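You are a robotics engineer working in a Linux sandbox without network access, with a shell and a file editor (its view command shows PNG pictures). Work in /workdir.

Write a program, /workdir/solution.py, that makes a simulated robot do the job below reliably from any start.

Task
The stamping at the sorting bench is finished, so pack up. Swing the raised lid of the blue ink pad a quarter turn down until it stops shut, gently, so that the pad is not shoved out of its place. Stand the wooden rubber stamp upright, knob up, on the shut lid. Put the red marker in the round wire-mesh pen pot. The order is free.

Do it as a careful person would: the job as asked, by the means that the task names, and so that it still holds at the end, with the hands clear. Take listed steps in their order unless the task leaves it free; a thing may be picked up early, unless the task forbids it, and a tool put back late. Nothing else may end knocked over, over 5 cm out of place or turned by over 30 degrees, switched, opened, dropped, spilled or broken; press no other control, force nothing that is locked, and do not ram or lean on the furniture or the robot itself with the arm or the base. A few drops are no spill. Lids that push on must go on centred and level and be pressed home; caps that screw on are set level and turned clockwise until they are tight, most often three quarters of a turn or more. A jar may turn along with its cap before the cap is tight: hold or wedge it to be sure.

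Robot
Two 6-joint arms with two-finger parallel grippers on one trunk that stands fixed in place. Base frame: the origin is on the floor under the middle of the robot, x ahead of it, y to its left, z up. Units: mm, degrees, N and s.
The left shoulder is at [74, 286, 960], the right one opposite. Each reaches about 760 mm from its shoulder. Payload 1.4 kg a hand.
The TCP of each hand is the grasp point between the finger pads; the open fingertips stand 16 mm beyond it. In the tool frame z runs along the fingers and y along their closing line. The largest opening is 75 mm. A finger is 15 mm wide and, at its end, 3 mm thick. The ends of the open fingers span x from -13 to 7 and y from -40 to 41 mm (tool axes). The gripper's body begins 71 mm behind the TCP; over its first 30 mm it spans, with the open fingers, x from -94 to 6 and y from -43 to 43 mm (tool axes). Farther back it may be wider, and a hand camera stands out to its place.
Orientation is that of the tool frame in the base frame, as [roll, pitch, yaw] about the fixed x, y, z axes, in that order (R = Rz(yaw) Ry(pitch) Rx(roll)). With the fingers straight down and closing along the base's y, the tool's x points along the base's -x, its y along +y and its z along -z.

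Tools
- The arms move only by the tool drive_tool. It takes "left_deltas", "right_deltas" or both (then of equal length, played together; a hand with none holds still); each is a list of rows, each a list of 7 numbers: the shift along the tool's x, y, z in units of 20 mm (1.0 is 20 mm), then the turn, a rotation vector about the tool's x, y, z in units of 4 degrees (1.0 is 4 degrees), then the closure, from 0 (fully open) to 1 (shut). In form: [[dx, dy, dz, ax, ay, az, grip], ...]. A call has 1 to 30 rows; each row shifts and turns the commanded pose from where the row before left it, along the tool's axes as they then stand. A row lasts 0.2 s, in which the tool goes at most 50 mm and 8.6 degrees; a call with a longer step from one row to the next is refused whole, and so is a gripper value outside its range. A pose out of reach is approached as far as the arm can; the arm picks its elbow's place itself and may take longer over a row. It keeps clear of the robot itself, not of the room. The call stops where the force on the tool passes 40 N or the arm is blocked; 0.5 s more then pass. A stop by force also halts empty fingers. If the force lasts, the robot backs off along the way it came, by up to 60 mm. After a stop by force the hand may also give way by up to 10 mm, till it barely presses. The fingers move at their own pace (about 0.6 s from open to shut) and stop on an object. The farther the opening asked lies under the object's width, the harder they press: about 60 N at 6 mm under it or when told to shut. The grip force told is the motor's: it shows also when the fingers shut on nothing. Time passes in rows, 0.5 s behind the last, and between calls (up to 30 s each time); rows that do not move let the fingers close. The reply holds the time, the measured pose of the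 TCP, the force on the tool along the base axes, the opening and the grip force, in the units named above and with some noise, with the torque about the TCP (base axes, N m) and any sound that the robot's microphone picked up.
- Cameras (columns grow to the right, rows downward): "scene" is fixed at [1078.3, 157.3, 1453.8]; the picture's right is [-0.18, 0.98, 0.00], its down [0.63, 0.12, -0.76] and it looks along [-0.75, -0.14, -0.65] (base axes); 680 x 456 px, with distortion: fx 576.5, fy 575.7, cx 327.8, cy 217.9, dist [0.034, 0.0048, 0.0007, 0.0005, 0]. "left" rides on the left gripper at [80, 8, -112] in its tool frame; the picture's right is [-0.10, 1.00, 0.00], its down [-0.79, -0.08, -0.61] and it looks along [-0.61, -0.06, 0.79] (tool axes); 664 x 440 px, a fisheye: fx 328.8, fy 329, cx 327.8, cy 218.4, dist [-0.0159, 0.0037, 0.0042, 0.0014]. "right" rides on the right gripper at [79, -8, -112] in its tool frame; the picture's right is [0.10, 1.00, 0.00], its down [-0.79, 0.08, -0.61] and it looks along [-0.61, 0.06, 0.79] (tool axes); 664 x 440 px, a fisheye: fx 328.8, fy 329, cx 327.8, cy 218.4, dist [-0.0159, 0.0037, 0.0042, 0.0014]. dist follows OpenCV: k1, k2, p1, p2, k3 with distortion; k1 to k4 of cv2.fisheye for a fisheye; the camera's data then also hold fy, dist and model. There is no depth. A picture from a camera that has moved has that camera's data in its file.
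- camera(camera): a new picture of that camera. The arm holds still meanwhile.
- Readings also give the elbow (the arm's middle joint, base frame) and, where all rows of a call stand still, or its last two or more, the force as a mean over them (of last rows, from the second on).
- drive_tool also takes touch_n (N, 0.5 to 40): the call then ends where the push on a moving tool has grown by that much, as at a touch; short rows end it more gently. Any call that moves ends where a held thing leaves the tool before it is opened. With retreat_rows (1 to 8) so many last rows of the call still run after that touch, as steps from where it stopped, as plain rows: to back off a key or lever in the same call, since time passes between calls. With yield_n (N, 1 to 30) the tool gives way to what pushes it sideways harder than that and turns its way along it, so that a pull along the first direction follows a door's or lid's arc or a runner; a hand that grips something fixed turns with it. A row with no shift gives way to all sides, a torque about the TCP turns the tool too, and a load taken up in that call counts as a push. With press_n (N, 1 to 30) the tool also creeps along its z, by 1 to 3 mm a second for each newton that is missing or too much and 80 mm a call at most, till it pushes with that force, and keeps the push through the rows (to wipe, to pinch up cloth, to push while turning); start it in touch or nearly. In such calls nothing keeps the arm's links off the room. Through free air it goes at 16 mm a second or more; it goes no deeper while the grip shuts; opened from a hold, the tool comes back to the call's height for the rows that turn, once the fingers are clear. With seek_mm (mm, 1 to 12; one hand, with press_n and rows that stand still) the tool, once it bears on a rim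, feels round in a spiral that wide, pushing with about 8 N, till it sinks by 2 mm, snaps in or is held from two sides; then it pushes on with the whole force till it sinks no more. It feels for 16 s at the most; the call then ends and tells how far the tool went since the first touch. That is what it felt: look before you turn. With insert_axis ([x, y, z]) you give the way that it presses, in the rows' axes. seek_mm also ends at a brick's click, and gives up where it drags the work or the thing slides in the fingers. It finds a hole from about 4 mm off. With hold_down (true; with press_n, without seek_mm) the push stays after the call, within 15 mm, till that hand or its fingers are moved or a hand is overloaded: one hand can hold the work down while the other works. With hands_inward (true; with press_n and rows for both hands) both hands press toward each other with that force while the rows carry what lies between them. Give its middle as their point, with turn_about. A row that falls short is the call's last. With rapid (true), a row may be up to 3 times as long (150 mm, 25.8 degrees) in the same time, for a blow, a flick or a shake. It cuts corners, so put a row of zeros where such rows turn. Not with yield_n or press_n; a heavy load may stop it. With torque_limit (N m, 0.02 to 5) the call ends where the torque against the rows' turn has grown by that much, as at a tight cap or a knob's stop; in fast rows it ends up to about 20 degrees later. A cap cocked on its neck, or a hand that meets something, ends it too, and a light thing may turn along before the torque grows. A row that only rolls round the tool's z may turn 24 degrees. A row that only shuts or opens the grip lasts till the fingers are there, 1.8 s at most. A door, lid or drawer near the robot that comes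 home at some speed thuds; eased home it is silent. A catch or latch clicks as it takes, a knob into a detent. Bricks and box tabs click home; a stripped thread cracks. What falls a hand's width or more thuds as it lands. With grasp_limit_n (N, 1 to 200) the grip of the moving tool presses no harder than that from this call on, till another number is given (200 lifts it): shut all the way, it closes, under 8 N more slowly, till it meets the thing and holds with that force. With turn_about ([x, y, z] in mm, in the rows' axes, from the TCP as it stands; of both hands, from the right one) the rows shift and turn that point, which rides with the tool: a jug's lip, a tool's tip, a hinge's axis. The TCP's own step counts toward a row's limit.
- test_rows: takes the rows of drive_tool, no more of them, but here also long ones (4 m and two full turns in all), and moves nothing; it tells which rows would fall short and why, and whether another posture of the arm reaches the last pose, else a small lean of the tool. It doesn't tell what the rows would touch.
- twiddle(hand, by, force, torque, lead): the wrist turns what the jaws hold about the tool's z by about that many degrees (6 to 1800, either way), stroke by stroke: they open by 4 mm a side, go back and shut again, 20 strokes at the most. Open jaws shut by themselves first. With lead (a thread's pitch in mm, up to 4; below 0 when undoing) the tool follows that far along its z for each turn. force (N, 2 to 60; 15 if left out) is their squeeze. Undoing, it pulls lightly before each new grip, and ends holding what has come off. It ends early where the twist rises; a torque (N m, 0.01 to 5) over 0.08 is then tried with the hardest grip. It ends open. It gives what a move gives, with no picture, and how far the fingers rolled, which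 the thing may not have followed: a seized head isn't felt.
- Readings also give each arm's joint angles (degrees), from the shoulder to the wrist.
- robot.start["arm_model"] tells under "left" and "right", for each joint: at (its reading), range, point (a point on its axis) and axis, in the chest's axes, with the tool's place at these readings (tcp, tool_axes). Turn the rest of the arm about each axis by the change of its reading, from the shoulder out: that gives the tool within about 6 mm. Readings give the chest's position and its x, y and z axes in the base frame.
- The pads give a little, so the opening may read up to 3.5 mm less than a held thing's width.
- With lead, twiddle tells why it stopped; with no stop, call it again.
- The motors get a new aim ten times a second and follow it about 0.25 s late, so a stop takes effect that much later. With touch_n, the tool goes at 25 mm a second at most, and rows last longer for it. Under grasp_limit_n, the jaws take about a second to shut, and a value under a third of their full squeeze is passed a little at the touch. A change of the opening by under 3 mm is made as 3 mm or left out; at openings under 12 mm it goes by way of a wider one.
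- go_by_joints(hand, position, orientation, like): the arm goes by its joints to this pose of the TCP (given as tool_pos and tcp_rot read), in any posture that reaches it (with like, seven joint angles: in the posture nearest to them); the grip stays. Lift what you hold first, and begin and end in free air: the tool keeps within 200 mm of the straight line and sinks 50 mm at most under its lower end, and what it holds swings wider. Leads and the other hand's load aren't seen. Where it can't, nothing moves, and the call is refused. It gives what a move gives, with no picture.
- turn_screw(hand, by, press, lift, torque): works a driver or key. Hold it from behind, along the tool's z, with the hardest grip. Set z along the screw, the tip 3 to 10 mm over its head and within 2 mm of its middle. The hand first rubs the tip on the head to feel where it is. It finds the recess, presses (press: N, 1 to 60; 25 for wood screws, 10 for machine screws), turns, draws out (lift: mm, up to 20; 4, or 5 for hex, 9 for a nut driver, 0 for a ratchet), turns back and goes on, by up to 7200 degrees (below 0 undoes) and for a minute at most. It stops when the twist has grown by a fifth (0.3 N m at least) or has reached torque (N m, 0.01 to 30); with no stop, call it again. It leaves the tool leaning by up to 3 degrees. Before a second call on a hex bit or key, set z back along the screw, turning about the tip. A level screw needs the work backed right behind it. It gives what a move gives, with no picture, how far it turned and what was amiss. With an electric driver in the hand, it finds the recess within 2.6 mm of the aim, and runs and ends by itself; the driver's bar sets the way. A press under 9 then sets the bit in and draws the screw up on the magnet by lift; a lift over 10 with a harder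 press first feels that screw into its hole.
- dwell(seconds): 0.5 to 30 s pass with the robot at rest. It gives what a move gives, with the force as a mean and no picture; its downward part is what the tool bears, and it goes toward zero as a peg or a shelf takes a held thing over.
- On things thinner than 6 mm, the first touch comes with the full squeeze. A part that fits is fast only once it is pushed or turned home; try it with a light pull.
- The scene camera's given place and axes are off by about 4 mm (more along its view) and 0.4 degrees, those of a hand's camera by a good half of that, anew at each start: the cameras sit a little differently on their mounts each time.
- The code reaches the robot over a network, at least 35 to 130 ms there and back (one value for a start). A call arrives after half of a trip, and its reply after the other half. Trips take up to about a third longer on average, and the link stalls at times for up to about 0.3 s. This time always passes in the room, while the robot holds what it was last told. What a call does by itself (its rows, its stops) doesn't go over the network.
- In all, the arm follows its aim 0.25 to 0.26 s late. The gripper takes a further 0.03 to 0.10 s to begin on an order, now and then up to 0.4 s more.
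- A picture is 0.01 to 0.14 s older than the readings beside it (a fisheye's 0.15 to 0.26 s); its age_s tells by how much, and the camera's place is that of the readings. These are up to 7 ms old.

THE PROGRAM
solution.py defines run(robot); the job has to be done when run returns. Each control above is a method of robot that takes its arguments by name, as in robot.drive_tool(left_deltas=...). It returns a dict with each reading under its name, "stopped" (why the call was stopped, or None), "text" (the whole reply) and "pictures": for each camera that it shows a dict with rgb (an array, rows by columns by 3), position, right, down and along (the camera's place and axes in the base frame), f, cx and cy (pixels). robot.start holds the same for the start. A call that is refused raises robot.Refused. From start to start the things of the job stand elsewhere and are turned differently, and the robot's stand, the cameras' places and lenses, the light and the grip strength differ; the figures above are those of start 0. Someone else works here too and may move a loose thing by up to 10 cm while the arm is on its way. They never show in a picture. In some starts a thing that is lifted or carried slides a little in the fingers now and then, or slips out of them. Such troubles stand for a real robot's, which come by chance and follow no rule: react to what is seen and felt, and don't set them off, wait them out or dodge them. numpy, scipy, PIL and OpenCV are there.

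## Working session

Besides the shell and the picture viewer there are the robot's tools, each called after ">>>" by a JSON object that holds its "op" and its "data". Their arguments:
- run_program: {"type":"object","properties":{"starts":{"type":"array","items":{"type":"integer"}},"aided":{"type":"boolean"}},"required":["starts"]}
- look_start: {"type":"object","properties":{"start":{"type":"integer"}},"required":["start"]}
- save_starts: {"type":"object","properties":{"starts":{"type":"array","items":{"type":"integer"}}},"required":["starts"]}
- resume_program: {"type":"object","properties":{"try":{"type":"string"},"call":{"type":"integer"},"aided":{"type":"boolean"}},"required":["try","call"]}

Start 0 reads:
t: 0.0
left_tool_pos: [268.1, 53.7, 1009.8]
left_tcp_rot: [179.9, 0.3, 179.8]
left_contact_force: [-0.3, 0.7, -0.8]
left_wrist_torque: [-0.01, 0.01, -0.01]
left_gripper_width: 75.0
left_grasp_force: 0.0
left_joint angles: [44.5, 18.3, 0.0, 76.4, 85.2, 90.3, 44.3]
left_elbow: [132.9, 228.0, 1211.1]
right_tool_pos: [314.2, -238.1, 1009.0]
right_tcp_rot: [179.7, 0.0, -180.0]
right_contact_force: [0.6, -1.1, 0.5]
right_wrist_torque: [0.02, -0.02, 0.01]
right_gripper_width: 75.0
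right_grasp_force: 0.1
right_joint angles: [11.6, 7.4, 0.0, 90.1, 82.5, 89.7, 11.6]
right_elbow: [112.9, -288.8, 1222.0]
chest position: [0.1, 0.2, 960.1]
chest axes: [[1.0, -0.0002, 0.0], [0.0002, 1.0, 0.0], [0.0, 0.0, 1.0]]
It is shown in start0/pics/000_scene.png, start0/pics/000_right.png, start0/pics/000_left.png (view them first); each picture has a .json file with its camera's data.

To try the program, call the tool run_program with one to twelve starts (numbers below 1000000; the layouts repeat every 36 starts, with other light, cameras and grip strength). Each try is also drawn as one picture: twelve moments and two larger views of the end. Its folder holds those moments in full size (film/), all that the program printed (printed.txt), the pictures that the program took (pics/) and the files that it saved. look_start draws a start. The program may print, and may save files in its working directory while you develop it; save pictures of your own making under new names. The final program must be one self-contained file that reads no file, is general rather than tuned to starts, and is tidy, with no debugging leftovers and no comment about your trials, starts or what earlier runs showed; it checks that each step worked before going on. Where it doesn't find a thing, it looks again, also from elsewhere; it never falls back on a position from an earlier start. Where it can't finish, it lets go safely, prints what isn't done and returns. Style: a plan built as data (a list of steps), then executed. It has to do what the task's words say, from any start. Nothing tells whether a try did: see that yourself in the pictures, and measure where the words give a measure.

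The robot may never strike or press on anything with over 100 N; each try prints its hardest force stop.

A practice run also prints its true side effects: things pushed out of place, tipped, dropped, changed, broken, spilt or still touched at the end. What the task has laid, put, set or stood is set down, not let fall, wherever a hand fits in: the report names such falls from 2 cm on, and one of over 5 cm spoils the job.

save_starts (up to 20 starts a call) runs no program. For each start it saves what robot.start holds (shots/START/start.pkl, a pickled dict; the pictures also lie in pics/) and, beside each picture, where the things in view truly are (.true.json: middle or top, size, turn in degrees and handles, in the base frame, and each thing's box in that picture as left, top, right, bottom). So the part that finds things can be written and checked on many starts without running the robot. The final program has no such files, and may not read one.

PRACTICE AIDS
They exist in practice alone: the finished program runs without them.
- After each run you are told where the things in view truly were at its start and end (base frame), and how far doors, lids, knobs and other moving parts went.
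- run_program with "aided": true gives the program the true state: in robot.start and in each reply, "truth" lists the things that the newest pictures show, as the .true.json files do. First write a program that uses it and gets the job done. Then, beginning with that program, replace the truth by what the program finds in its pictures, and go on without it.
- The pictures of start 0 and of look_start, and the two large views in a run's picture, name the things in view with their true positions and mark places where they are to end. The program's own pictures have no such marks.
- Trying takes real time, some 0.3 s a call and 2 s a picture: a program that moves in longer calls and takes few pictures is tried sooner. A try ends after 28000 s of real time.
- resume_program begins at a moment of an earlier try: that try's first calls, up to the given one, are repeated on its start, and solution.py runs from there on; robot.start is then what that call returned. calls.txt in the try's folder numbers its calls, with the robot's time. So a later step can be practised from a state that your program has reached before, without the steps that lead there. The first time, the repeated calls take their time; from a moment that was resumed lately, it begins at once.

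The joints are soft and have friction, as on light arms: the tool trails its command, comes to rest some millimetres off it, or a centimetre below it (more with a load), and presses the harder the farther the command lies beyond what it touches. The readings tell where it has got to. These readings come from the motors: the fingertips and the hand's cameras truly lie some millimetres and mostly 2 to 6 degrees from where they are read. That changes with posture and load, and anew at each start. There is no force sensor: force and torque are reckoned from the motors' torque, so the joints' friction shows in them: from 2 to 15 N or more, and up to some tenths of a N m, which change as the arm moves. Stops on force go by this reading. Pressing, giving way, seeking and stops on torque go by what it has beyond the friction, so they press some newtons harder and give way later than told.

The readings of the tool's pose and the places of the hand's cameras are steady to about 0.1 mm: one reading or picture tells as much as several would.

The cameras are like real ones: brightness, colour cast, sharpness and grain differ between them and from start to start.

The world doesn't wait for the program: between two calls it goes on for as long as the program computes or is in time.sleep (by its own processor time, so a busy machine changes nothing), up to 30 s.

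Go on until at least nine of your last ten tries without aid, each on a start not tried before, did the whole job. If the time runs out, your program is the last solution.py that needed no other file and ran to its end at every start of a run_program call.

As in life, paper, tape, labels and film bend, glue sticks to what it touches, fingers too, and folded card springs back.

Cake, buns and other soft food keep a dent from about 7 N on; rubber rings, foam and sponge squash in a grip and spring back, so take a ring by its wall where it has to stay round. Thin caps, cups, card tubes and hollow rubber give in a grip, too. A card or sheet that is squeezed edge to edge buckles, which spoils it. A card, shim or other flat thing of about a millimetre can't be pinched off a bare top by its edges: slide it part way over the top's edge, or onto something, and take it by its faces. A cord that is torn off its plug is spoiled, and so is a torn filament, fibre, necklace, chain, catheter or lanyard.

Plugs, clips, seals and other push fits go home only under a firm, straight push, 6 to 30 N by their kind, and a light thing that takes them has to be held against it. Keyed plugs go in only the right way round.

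```bash
cd /workdir; ls -laR . | head -50; cat start0/pics/*.json; nproc; free -g; python3 -c "import sys, numpy, scipy, cv2, PIL; print(sys.version, numpy.__version__, scipy.__version__, cv2.__version__, PIL.__version__)"; pip list 2>/dev/null
```

```text
.:
total 16
drwxr-xr-x  4 agent agent 4096 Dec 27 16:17 .
drwxr-xr-x 22 root  root  4096 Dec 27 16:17 ..
drwxr-xr-x  2 agent agent 4096 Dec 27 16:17 pics
drwxr-xr-x  3 agent agent 4096 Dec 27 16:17 start0

./pics:
total 8
drwxr-xr-x 2 agent agent 4096 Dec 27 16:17 .
drwxr-xr-x 4 agent agent 4096 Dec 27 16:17 ..

./start0:
total 12
drwxr-xr-x 3 agent agent 4096 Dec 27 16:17 .
drwxr-xr-x 4 agent agent 4096 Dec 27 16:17 ..
drwxr-xr-x 2 agent agent 4096 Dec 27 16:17 pics

./start0/pics:
total 1184
drwxr-xr-x 2 agent agent   4096 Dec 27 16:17 .
drwxr-xr-x 3 agent agent   4096 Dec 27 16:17 ..
-rw-r--r-- 1 agent agent    271 Jan  1  1970 000_left.json
-rw-r--r-- 1 agent agent 345683 Jan  1  1970 000_left.png
-rw-r--r-- 1 agent agent    272 Jan  1  1970 000_right.json
-rw-r--r-- 1 agent agent 397881 Jan  1  1970 000_right.png
-rw-r--r-- 1 agent agent    272 Jan  1  1970 000_scene.json
-rw-r--r-- 1 agent agent 439582 Jan  1  1970 000_scene.png
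{"position": [188.1, 62.2, 1120.5], "right": [0.1022, 0.9947, 0.0026], "down": [0.7838, -0.0821, 0.6156], "along": [0.6127, -0.0608, -0.788], "f": 328.8, "cx": 327.8, "cy": 218.4, "fy": 329.0, "dist": [-0.0159, 0.0037, 0.0042, 0.0014], "model": "fisheye", "age_s": 0.224}{"position": [235.6, -246.1, 1121.2], "right": [-0.0959, 0.9954, 0.006], "down": [0.7881, 0.0722, 0.6114], "along": [0.6081, 0.0633, -0.7913], "f": 328.8, "cx": 327.8, "cy": 218.4, "fy": 329.0, "dist": [-0.0159, 0.0037, 0.0042, 0.0014], "model": "fisheye", "age_s": 0.217}{"position": [1078.3, 157.3, 1453.8], "right": [-0.1834, 0.983, 0.0], "down": [0.6345, 0.1184, -0.7638], "along": [-0.7509, -0.1401, -0.6454], "f": 576.5, "cx": 327.8, "cy": 217.9, "fy": 575.7, "dist": [0.034, 0.0048, 0.0007, 0.0005, 0], "model": "radial", "age_s": 0.045}2
               total        used        free      shared  buff/cache   available
Mem:               3           0           3           0           0           3
Swap:              0           0           0
3.13.15 (main, Aug  5 2026, 12:25:43) [GCC 15.3.0] 2.3.5 1.16.1 4.12.0 12.3.0
```

View /workdir/start0/pics/000_scene.png

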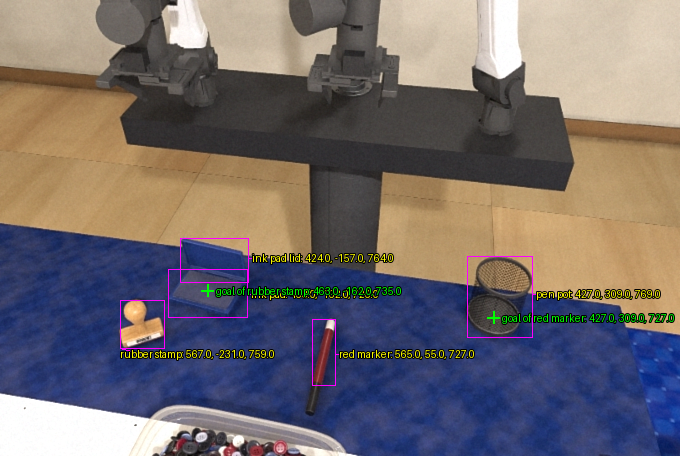

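View /workdir/start0/pics/000_right.png

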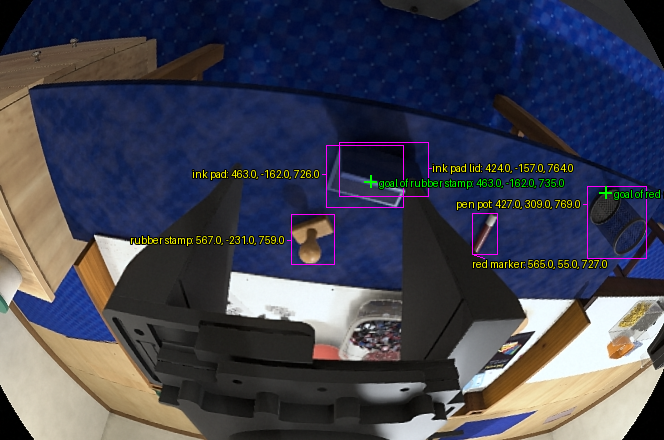

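View /workdir/start0/pics/000_left.png

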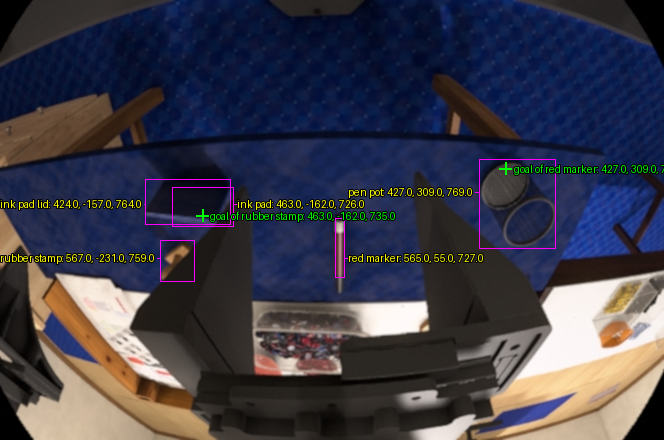

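>>> {"op": "save_starts", "data": {"starts": [0,1,2,3,4,5,6,7,8,9,10,11,12,13,14,15,16,17,18,19]}}

```text
shots/0: start.pkl, pics/000_scene.true.json, pics/000_right.true.json, pics/000_left.true.json
shots/1: start.pkl, pics/000_scene.true.json, pics/000_right.true.json, pics/000_left.true.json
shots/2: start.pkl, pics/000_scene.true.json, pics/000_right.true.json, pics/000_left.true.json
shots/3: start.pkl, pics/000_scene.true.json, pics/000_right.true.json, pics/000_left.true.json
shots/4: start.pkl, pics/000_scene.true.json, pics/000_right.true.json, pics/000_left.true.json
shots/5: start.pkl, pics/000_scene.true.json, pics/000_right.true.json, pics/000_left.true.json
shots/6: start.pkl, pics/000_scene.true.json, pics/000_right.true.json, pics/000_left.true.json
shots/7: start.pkl, pics/000_scene.true.json, pics/000_right.true.json, pics/000_left.true.json
shots/8: start.pkl, pics/000_scene.true.json, pics/000_right.true.json, pics/000_left.true.json
shots/9: start.pkl, pics/000_scene.true.json, pics/000_right.true.json, pics/000_left.true.json
shots/10: start.pkl, pics/000_scene.true.json, pics/000_right.true.json, pics/000_left.true.json
shots/11: start.pkl, pics/000_scene.true.json, pics/000_right.true.json, pics/000_left.true.json
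shots/12: start.pkl, pics/000_scene.true.json, pics/000_right.true.json, pics/000_left.true.json
shots/13: start.pkl, pics/000_scene.true.json, pics/000_right.true.json, pics/000_left.true.json
shots/14: start.pkl, pics/000_scene.true.json, pics/000_right.true.json, pics/000_left.true.json
shots/15: start.pkl, pics/000_scene.true.json, pics/000_right.true.json, pics/000_left.true.json
shots/16: start.pkl, pics/000_scene.true.json, pics/000_right.true.json, pics/000_left.true.json
shots/17: start.pkl, pics/000_scene.true.json, pics/000_right.true.json, pics/000_left.true.json
shots/18: start.pkl, pics/000_scene.true.json, pics/000_right.true.json, pics/000_left.true.json
shots/19: start.pkl, pics/000_scene.true.json, pics/000_right.true.json, pics/000_left.true.json
```

```bash
cd /workdir; ls -R shots/0; cat shots/0/pics/*.true.json; python3 -c "
import pickle
d=pickle.load(open('shots/0/start.pkl','rb'))
for k,v in d.items():
    if k=='pictures':
        for c,p in v.items(): print(c,{a:(b.shape if a=='rgb' else b) for a,b in p.items()})
    else: print(k,repr(v))
"
```

```text
shots/0:
pics
start.pkl

shots/0/pics:
000_left.json
000_left.png
000_left.true.json
000_right.json
000_right.png
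000_right.true.json
000_scene.json
000_scene.png
000_scene.true.json
{"time_s": 0.0, "things": [{"name": "ink pad lid", "centre": [424.0, -157.0, 764.0], "handles": [[430.0, -158.0, 800.0]], "moves": "turns", "axis": [-0.13, -0.99, 0.0], "pivot": [427.0, -158.0, 728.0], "now": 85.0, "shut_open": [0.0, 180.0], "box": [145, 179, 230, 224]}, {"name": "rubber stamp", "centre": [567.0, -231.0, 759.0], "size": [62.0, 32.0, 78.0], "yaw": 124.0, "tilt": 0, "foot_top_z": [720.0, 798.0], "handles": [[567.0, -231.0, 781.0]], "box": [160, 240, 194, 281]}, {"name": "ink pad", "centre": [463.0, -162.0, 726.0], "size": [110.0, 72.0, 12.0], "yaw": 83.0, "tilt": 0, "foot_top_z": [720.0, 732.0], "box": [172, 187, 233, 226]}, {"name": "red marker", "centre": [565.0, 55.0, 727.0], "size": [14.0, 14.0, 149.0], "yaw": -90.0, "tilt": 90, "foot_top_z": [719.0, 736.0], "box": [335, 218, 344, 277]}, {"name": "pen pot", "centre": [427.0, 309.0, 769.0], "size": [80.0, 80.0, 98.0], "yaw": -148.0, "tilt": 0, "foot_top_z": [720.0, 818.0], "box": [479, 159, 555, 248]}]}{"time_s": 0.0, "things": [{"name": "ink pad lid", "centre": [424.0, -157.0, 764.0], "handles": [[430.0, -158.0, 800.0]], "moves": "turns", "axis": [-0.13, -0.99, 0.0], "pivot": [427.0, -158.0, 728.0], "now": 85.0, "shut_open": [0.0, 180.0], "box": [339, 142, 428, 196]}, {"name": "rubber stamp", "centre": [567.0, -231.0, 759.0], "size": [62.0, 32.0, 78.0], "yaw": 124.0, "tilt": 0, "foot_top_z": [720.0, 798.0], "handles": [[567.0, -231.0, 781.0]], "box": [291, 214, 334, 264]}, {"name": "ink pad", "centre": [463.0, -162.0, 726.0], "size": [110.0, 72.0, 12.0], "yaw": 83.0, "tilt": 0, "foot_top_z": [720.0, 732.0], "box": [326, 145, 403, 207]}, {"name": "red marker", "centre": [565.0, 55.0, 727.0], "size": [14.0, 14.0, 149.0], "yaw": -90.0, "tilt":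 90, "foot_top_z": [719.0, 736.0], "box": [472, 213, 497, 254]}, {"name": "pen pot", "centre": [427.0, 309.0, 769.0], "size": [80.0, 80.0, 98.0], "yaw": -148.0, "tilt": 0, "foot_top_z": [720.0, 818.0], "box": [587, 186, 646, 258]}]}{"time_s": 0.0, "things": [{"name": "ink pad lid", "centre": [424.0, -157.0, 764.0], "handles": [[430.0, -158.0, 800.0]], "moves": "turns", "axis": [-0.13, -0.99, 0.0], "pivot": [427.0, -158.0, 728.0], "now": 85.0, "shut_open": [0.0, 180.0], "box": [180, 238, 248, 282]}, {"name": "rubber stamp", "centre": [567.0, -231.0, 759.0], "size": [62.0, 32.0, 78.0], "yaw": 124.0, "tilt": 0, "foot_top_z": [720.0, 798.0], "handles": [[567.0, -231.0, 781.0]], "box": [120, 300, 164, 348]}, {"name": "ink pad", "centre": [463.0, -162.0, 726.0], "size": [110.0, 72.0, 12.0], "yaw": 83.0, "tilt": 0, "foot_top_z": [720.0, 732.0], "box": [168, 269, 247, 317]}, {"name": "red marker", "centre": [565.0, 55.0, 727.0], "size": [14.0, 14.0, 149.0], "yaw": -90.0, "tilt": 90, "foot_top_z": [719.0, 736.0], "box": [312, 319, 335, 385]}, {"name": "pen pot", "centre": [427.0, 309.0, 769.0], "size": [80.0, 80.0, 98.0], "yaw": -148.0, "tilt": 0, "foot_top_z": [720.0, 818.0], "box": [467, 256, 532, 337]}]}stopped None
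text 't: 0.0\nleft_tool_pos: [268.1, 53.7, 1009.8]\nleft_tcp_rot: [179.9, 0.3, 179.8]\nleft_contact_force: [-0.3, 0.7, -0.8]\nleft_wrist_torque: [-0.01, 0.01, -0.01]\nleft_gripper_width: 75.0\nleft_grasp_force: 0.0\nleft_joint angles: [44.5, 18.3, 0.0, 76.4, 85.2, 90.3, 44.3]\nleft_elbow: [132.9, 228.0, 1211.1]\nright_tool_pos: [314.2, -238.1, 1009.0]\nright_tcp_rot: [179.7, 0.0, -180.0]\nright_contact_force: [0.6, -1.1, 0.5]\nright_wrist_torque: [0.02, -0.02, 0.01]\nright_gripper_width: 75.0\nright_grasp_force: 0.1\nright_joint angles: [11.6, 7.4, 0.0, 90.1, 82.5, 89.7, 11.6]\nright_elbow: [112.9, -288.8, 1222.0]\nchest position: [0.1, 0.2, 960.1]\nchest axes: [[1.0, -0.0002, 0.0], [0.0002, 1.0, 0.0], [0.0, 0.0, 1.0]]'
t 0.0
left_tool_pos [268.1, 53.7, 1009.8]
left_tcp_rot [179.9, 0.3, 179.8]
left_contact_force [-0.3, 0.7, -0.8]
left_wrist_torque [-0.01, 0.01, -0.01]
left_gripper_width 75.0
left_grasp_force 0.0
left_joint angles [44.5, 18.3, 0.0, 76.4, 85.2, 90.3, 44.3]
left_elbow [132.9, 228.0, 1211.1]
right_tool_pos [314.2, -238.1, 1009.0]
right_tcp_rot [179.7, 0.0, -180.0]
right_contact_force [0.6, -1.1, 0.5]
right_wrist_torque [0.02, -0.02, 0.01]
right_gripper_width 75.0
right_grasp_force 0.1
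right_joint angles [11.6, 7.4, 0.0, 90.1, 82.5, 89.7, 11.6]
right_elbow [112.9, -288.8, 1222.0]
chest position [0.1, 0.2, 960.1]
chest axes [[1.0, -0.0002, 0.0], [0.0002, 1.0, 0.0], [0.0, 0.0, 1.0]]
scene {'position': array([1078.3,  157.3, 1453.8]), 'right': array([-0.1834,  0.983 ,  0.    ]), 'down': array([ 0.6345,  0.1184, -0.7638]), 'along': array([-0.7509, -0.1401, -0.6454]), 'f': 576.5, 'cx': 327.8, 'cy': 217.9, 'fy': 575.7, 'dist': array([0.034 , 0.0048, 0.0007, 0.0005, 0.    ]), 'model': 'radial', 'age_s': 0.045, 'rgb': (456, 680, 3)}
right {'position': array([ 235.6, -246.1, 1121.2]), 'right': array([-0.0959,  0.9954,  0.006 ]), 'down': array([0.7881, 0.0722, 0.6114]), 'along': array([ 0.6081,  0.0633, -0.7913]), 'f': 328.8, 'cx': 327.8, 'cy': 218.4, 'fy': 329.0, 'dist': array([-0.0159,  0.0037,  0.0042,  0.0014]), 'model': 'fisheye', 'age_s': 0.217, 'rgb': (440, 664, 3)}
left {'position': array([ 188.1,   62.2, 1120.5]), 'right': array([0.1022, 0.9947, 0.0026]), 'down': array([ 0.7838, -0.0821,  0.6156]), 'along': array([ 0.6127, -0.0608, -0.788 ]), 'f': 328.8, 'cx': 327.8, 'cy': 218.4, 'fy': 329.0, 'dist': array([-0.0159,  0.0037,  0.0042,  0.0014]), 'model': 'fisheye', 'age_s': 0.224, 'rgb': (440, 664, 3)}
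arm_model {'left': {'at': [44.5, 18.32, 0.0, 76.38, 85.16, 90.32, 44.27], 'range': [[-148.0, 173.0], [-88.0, 118.0], [0.0, 0.0], [2.0, 175.0], [-88.0, 88.0], [2.0, 178.0], [-118.0, 118.0]], 'point': [[60.0, 300.0, -40.9], [74.2, 286.0, 0.0], [74.2, 286.0, 0.0], [133.4, 227.8, 250.6], [311.1, 53.2, 290.4], [339.4, 25.4, 216.5], [311.4, 53.2, 181.1]], 'axis': [[0.0, 0.0, -1.0], [0.7009, 0.7132, 0.0], [0.0, 0.0, 0.0], [0.7009, 0.7132, 0.0], [0.7009, 0.7132, 0.0], [0.7132, -0.7009, 0.0025], [-0.0057, -0.0023, 1.0]], 'slides': [False, False, False, False, False, False, False], 'tcp': [268.2, 53.7, 49.8], 'tool_axes': [[-1.0, 0.0039, -0.0057], [0.0039, 1.0, 0.0023], [0.0057, 0.0023, -1.0]]}, 'right': {'at': [11.6, 7.36, 0.0, 90.1, 82.5, 89.67, 11.63], 'range': [[-148.0, 173.0], [-88.0, 118.0], [0.0, 0.0], [2.0, 175.0], [-88.0, 88.0], [2.0, 178.0], [-118.0, 118.0]], 'point': [[60.0, -300.0, -40.9], [79.6, -296.0, 0.0], [79.6, -296.0, 0.0], [112.7, -289.2, 261.8], [358.3, -238.8, 289.5], [397.1, -230.8, 215.6], [358.3, -238.6, 180.2]], 'axis': [[0.0, 0.0, 1.0], [-0.201, 0.9796, 0.0], [0.0, 0.0, 0.0], [-0.201, 0.9796, 0.0], [-0.201, 0.9796, 0.0], [-0.9796, -0.201, -0.0007], [-0.0005, 0.0057, -1.0]], 'slides': [False, False, False, False, False, False, False], 'tcp': [314.3, -237.8, 49.2], 'tool_axes': [[-1.0, 0.0005, 0.0005], [0.0005, 1.0, 0.0057], [-0.0005, 0.0057, -1.0]]}}
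```

>>> {"op": "save_starts", "data": {"starts": [20,21,22,23,24,25,26,27,28,29,30,31,32,33,34,35]}}

```text
shots/20: start.pkl, pics/000_scene.true.json, pics/000_right.true.json, pics/000_left.true.json
shots/21: start.pkl, pics/000_scene.true.json, pics/000_right.true.json, pics/000_left.true.json
shots/22: start.pkl, pics/000_scene.true.json, pics/000_right.true.json, pics/000_left.true.json
shots/23: start.pkl, pics/000_scene.true.json, pics/000_right.true.json, pics/000_left.true.json
shots/24: start.pkl, pics/000_scene.true.json, pics/000_right.true.json, pics/000_left.true.json
shots/25: start.pkl, pics/000_scene.true.json, pics/000_right.true.json, pics/000_left.true.json
shots/26: start.pkl, pics/000_scene.true.json, pics/000_right.true.json, pics/000_left.true.json
shots/27: start.pkl, pics/000_scene.true.json, pics/000_right.true.json, pics/000_left.true.json
shots/28: start.pkl, pics/000_scene.true.json, pics/000_right.true.json, pics/000_left.true.json
shots/29: start.pkl, pics/000_scene.true.json, pics/000_right.true.json, pics/000_left.true.json
shots/30: start.pkl, pics/000_scene.true.json, pics/000_right.true.json, pics/000_left.true.json
shots/31: start.pkl, pics/000_scene.true.json, pics/000_right.true.json, pics/000_left.true.json
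shots/32: start.pkl, pics/000_scene.true.json, pics/000_right.true.json, pics/000_left.true.json
shots/33: start.pkl, pics/000_scene.true.json, pics/000_right.true.json, pics/000_left.true.json
shots/34: start.pkl, pics/000_scene.true.json, pics/000_right.true.json, pics/000_left.true.json
shots/35: start.pkl, pics/000_scene.true.json, pics/000_right.true.json, pics/000_left.true.json
```

```bash
cd /workdir; cat > sheet.py <<'E'
import sys, cv2, numpy as np
def sheet(files, out, cols=3, scale=1.0, labels=None):
    ims=[]
    for i,f in enumerate(files):
        im=cv2.imread(f) if isinstance(f,str) else f.copy()
        if scale!=1: im=cv2.resize(im,None,fx=scale,fy=scale,interpolation=cv2.INTER_AREA if scale<1 else cv2.INTER_CUBIC)
        cv2.putText(im,str(labels[i] if labels else (f if isinstance(f,str) else i)),(5,16),0,0.5,(0,255,255),1)
        ims.append(im)
    h=max(i.shape[0] for i in ims); w=max(i.shape[1] for i in ims)
    rows=(len(ims)+cols-1)//cols
    S=np.zeros((rows*h,cols*w,3),np.uint8)
    for i,im in enumerate(ims): S[i//cols*h:i//cols*h+im.shape[0], i%cols*w:i%cols*w+im.shape[1]]=im
    cv2.imwrite(out,S)
E
mkdir -p v; python3 -c "
from sheet import *
sheet([f'shots/{i}/pics/000_scene.png' for i in range(12)],'v/s0.png',3,0.9,list(range(12)))
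sheet([f'shots/{i}/pics/000_scene.png' for i in range(12,24)],'v/s1.png',3,0.9,list(range(12,24)))
sheet([f'shots/{i}/pics/000_scene.png' for i in range(24,36)],'v/s2.png',3,0.9,list(range(24,36)))
"
python3 -c "
import json,pickle
for i in range(36):
    T={}
    for c in ['left','right','scene']:
        for t in json.load(open(f'shots/{i}/pics/000_{c}.true.json'))['things']: T[t['name']]=t
    d=pickle.load(open(f'shots/{i}/start.pkl','rb'))
    s=f'{i}: '
    for n in ['ink pad','rubber stamp','red marker','pen pot']:
        t=T.get(n)
        s+=f\"{n[-5:]} {[int(a) for a in t['centre']]} y{t['yaw']:.0f} {[int(a) for a in t['size']]} | \" if t else n+' none | '
    t=T['ink pad lid']; s+=f\"lid {t['now']} {t['axis'][:2]} {[k for k in T if k not in ['ink pad','rubber stamp','red marker','pen pot','ink pad lid']]}\"
    print(s)
"
```

```text
0: k pad [463, -162, 726] y83 [110, 72, 12] | stamp [567, -231, 759] y124 [62, 32, 78] | arker [565, 55, 727] y-90 [14, 14, 149] | n pot [427, 309, 769] y-148 [80, 80, 98] | lid 85.0 [-0.13, -0.99] []
1: k pad [544, -98, 726] y-9 [110, 72, 12] | stamp [424, -219, 759] y-111 [62, 32, 78] | arker [565, 5, 727] y-90 [14, 14, 149] | n pot [436, 238, 769] y91 [80, 80, 98] | lid 85.0 [-0.99, 0.15] []
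2: k pad [601, -45, 726] y-154 [110, 72, 12] | stamp [430, -339, 759] y-74 [62, 32, 78] | arker [565, 55, 727] y-90 [14, 14, 149] | n pot [436, 207, 769] y-167 [80, 80, 98] | lid 85.0 [0.9, 0.44] []
3: k pad [459, -14, 726] y72 [110, 72, 12] | stamp [354, -43, 759] y-63 [62, 32, 78] | arker [465, 105, 727] y-90 [14, 14, 149] | n pot [518, 249, 769] y79 [80, 80, 98] | lid 85.0 [-0.3, -0.95] ['marker cap']
4: k pad [433, -155, 726] y150 [110, 72, 12] | stamp [333, -266, 759] y80 [62, 32, 78] | arker [465, 55, 727] y-90 [14, 14, 149] | n pot [484, 246, 769] y-96 [80, 80, 98] | lid 85.0 [0.87, -0.49] ['marker cap']
5: k pad [527, -40, 726] y109 [110, 72, 12] | stamp [374, -112, 759] y70 [62, 32, 78] | arker [515, 55, 727] y-90 [14, 14, 149] | n pot [574, 161, 769] y133 [80, 80, 98] | lid 85.0 [0.32, -0.95] ['marker cap']
6: k pad [462, -84, 726] y-125 [110, 72, 12] | stamp [410, -252, 759] y90 [62, 32, 78] | arker [465, 55, 727] y-90 [14, 14, 149] | n pot [459, 165, 769] y-129 [80, 80, 98] | lid 85.0 [0.57, 0.82] ['marker cap']
7: k pad [418, -126, 726] y-87 [110, 72, 12] | stamp [328, -165, 759] y150 [62, 32, 78] | arker [465, 5, 727] y-90 [14, 14, 149] | n pot [500, 90, 769] y180 [80, 80, 98] | lid 85.0 [-0.05, 1.0] ['marker cap']
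8: k pad [528, -207, 726] y-21 [110, 72, 12] | stamp [346, -276, 759] y-171 [62, 32, 78] | arker [515, 55, 727] y-90 [14, 14, 149] | n pot [380, 176, 769] y-64 [80, 80, 98] | lid 85.0 [-0.93, 0.36] ['marker cap']
9: k pad [496, -94, 726] y2 [110, 72, 12] | stamp [314, -197, 759] y-63 [62, 32, 78] | arker [465, 105, 727] y-90 [14, 14, 149] | n pot [389, 275, 769] y102 [80, 80, 98] | lid 85.0 [-1.0, -0.04] ['marker cap']
10: k pad [596, -149, 726] y86 [110, 72, 12] | stamp [438, -238, 759] y-116 [62, 32, 78] | arker [614, -45, 727] y-90 [14, 14, 149] | n pot [471, 187, 769] y58 [80, 80, 98] | lid 85.0 [-0.07, -1.0] []
11: k pad [494, -119, 726] y34 [110, 72, 12] | stamp [451, -308, 759] y70 [62, 32, 78] | arker [565, 55, 727] y-90 [14, 14, 149] | n pot [415, 285, 769] y-61 [80, 80, 98] | lid 85.0 [-0.83, -0.56] []
12: k pad [607, -105, 726] y161 [110, 72, 12] | stamp [469, -380, 759] y-21 [62, 32, 78] | arker [565, 5, 727] y-90 [14, 14, 149] | n pot [434, 108, 769] y10 [80, 80, 98] | lid 85.0 [0.95, -0.32] []
13: k pad [223, -457, 726] y147 [110, 72, 12] | stamp [139, -519, 759] y-116 [62, 32, 78] | arker [403, -325, 727] y-135 [14, 14, 149] | n pot [467, -70, 769] y7 [80, 80, 98] | lid 85.0 [0.84, -0.54] ['marker cap', 'oblong clear tub']
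14: k pad [538, -245, 726] y179 [110, 72, 12] | stamp [377, -172, 759] y3 [62, 32, 78] | arker [515, 55, 727] y-90 [14, 14, 149] | n pot [356, 122, 769] y-130 [80, 80, 98] | lid 85.0 [1.0, -0.02] []
15: k pad [353, -377, 726] y-173 [110, 72, 12] | stamp [264, -460, 759] y74 [62, 32, 78] | arker [438, -290, 727] y-135 [14, 14, 149] | n pot [499, -8, 769] y-156 [80, 80, 98] | lid 85.0 [0.99, 0.11] ['marker cap', 'oblong clear tub', 'oblong transfer offcut', 'cut-out transfer', 'large black button', 'pointed transfer offcut']
16: k pad [572, -119, 726] y138 [110, 72, 12] | stamp [427, -262, 759] y146 [62, 32, 78] | arker [565, 55, 727] y-90 [14, 14, 149] | n pot [448, 184, 769] y-180 [80, 80, 98] | lid 85.0 [0.74, -0.67] []
17: k pad [475, -128, 726] y107 [110, 72, 12] | stamp [366, -25, 759] y109 [62, 32, 78] | arker [515, 105, 727] y-90 [14, 14, 149] | n pot [559, 280, 769] y-1 [80, 80, 98] | lid 85.0 [0.29, -0.96] ['marker cap']
18: k pad [429, -174, 726] y-87 [110, 72, 12] | stamp [332, -325, 759] y-75 [62, 32, 78] | arker [465, 5, 727] y-90 [14, 14, 149] | n pot [350, 139, 769] y-155 [80, 80, 98] | lid 85.0 [-0.05, 1.0] ['marker cap']
19: k pad [500, -133, 726] y0 [110, 72, 12] | stamp [351, -317, 759] y153 [62, 32, 78] | arker [515, 55, 727] y-90 [14, 14, 149] | n pot [347, 146, 769] y17 [80, 80, 98] | lid 85.0 [-1.0, 0.0] ['marker cap']
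20: k pad [277, -433, 726] y-32 [110, 72, 12] | stamp [166, -522, 759] y46 [62, 32, 78] | arker [403, -325, 727] y-135 [14, 14, 149] | n pot [453, -42, 769] y-102 [80, 80, 98] | lid 85.0 [-0.84, 0.54] ['marker cap', 'oblong clear tub']
21: k pad [584, -43, 726] y142 [110, 72, 12] | stamp [536, -239, 759] y-96 [62, 32, 78] | arker [565, 55, 727] y-90 [14, 14, 149] | n pot [476, 330, 769] y-85 [80, 80, 98] | lid 85.0 [0.78, -0.62] ['marker cap']
22: k pad [537, -14, 726] y-143 [110, 72, 12] | stamp [377, -84, 759] y128 [62, 32, 78] | arker [515, 105, 727] y-90 [14, 14, 149] | n pot [496, 242, 769] y57 [80, 80, 98] | lid 85.0 [0.8, 0.6] ['marker cap']
23: k pad [528, -233, 726] y-90 [110, 72, 12] | stamp [388, -290, 759] y69 [62, 32, 78] | arker [565, 5, 727] y-90 [14, 14, 149] | n pot [422, 99, 769] y52 [80, 80, 98] | lid 85.0 [0.0, 1.0] []
24: k pad [562, -110, 726] y-5 [110, 72, 12] | stamp [440, -207, 759] y-170 [62, 32, 78] | arker [615, 55, 727] y-90 [14, 14, 149] | n pot [470, 274, 769] y-116 [80, 80, 98] | lid 85.0 [-1.0, 0.08] []
25: k pad [530, -181, 726] y-145 [110, 72, 12] | stamp [306, -258, 759] y-93 [62, 32, 78] | arker [465, 105, 727] y-90 [14, 14, 149] | n pot [490, 282, 769] y84 [80, 80, 98] | lid 85.0 [0.82, 0.57] ['marker cap']
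26: k pad [477, -46, 726] y-171 [110, 72, 12] | stamp [341, -180, 759] y-147 [62, 32, 78] | arker [515, 55, 727] y-90 [14, 14, 149] | n pot [343, 68, 769] y-8 [80, 80, 98] | lid 85.0 [0.99, 0.16] ['marker cap']
27: k pad [540, -102, 726] y48 [110, 72, 12] | stamp [348, -175, 759] y-170 [62, 32, 78] | arker [515, 5, 727] y-90 [14, 14, 149] | n pot [464, 115, 769] y-61 [80, 80, 98] | lid 85.0 [-0.66, -0.75] ['marker cap']
28: k pad [642, -254, 726] y-5 [110, 72, 12] | stamp [531, -203, 759] y162 [62, 32, 78] | arker [565, 5, 727] y-90 [14, 14, 149] | n pot [578, 188, 769] y123 [80, 80, 98] | lid 86.2 [-1.0, 0.09] []
29: k pad [483, -227, 726] y117 [110, 72, 12] | stamp [352, -193, 759] y-131 [62, 32, 78] | arker [515, 55, 727] y-90 [14, 14, 149] | n pot [517, 140, 769] y-131 [80, 80, 98] | lid 85.0 [0.46, -0.89] ['marker cap']
30: k pad [571, -94, 726] y-26 [110, 72, 12] | stamp [349, -77, 759] y-38 [62, 32, 78] | arker [515, 55, 727] y-90 [14, 14, 149] | n pot [421, 152, 769] y-63 [80, 80, 98] | lid 85.0 [-0.9, 0.43] ['marker cap']
31: k pad [537, -204, 726] y-125 [110, 72, 12] | stamp [371, -265, 759] y0 [62, 32, 78] | arker [515, 55, 727] y-90 [14, 14, 149] | n pot [486, 292, 769] y-129 [80, 80, 98] | lid 85.0 [0.57, 0.82] ['marker cap']
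32: k pad [570, -90, 726] y10 [110, 72, 12] | stamp [329, -319, 759] y82 [62, 32, 78] | arker [515, 55, 727] y-90 [14, 14, 149] | n pot [494, 213, 769] y12 [80, 80, 98] | lid 85.0 [-0.99, -0.17] ['marker cap']
33: k pad [445, -128, 726] y157 [110, 72, 12] | stamp [419, -333, 759] y10 [62, 32, 78] | arker [515, 5, 727] y-90 [14, 14, 149] | n pot [502, 137, 769] y18 [80, 80, 98] | lid 85.0 [0.92, -0.4] ['marker cap']
34: k pad [423, -39, 726] y170 [110, 72, 12] | stamp [453, -222, 759] y15 [62, 32, 78] | arker [465, 105, 727] y-90 [14, 14, 149] | n pot [299, 128, 769] y-152 [80, 80, 98] | lid 85.0 [0.98, -0.18] ['marker cap']
35: k pad [513, -30, 726] y-11 [110, 72, 12] | stamp [443, -224, 759] y66 [62, 32, 78] | arker [465, 105, 727] y-90 [14, 14, 149] | n pot [478, 209, 769] y136 [80, 80, 98] | lid 85.0 [-0.98, 0.19] ['marker cap']
```

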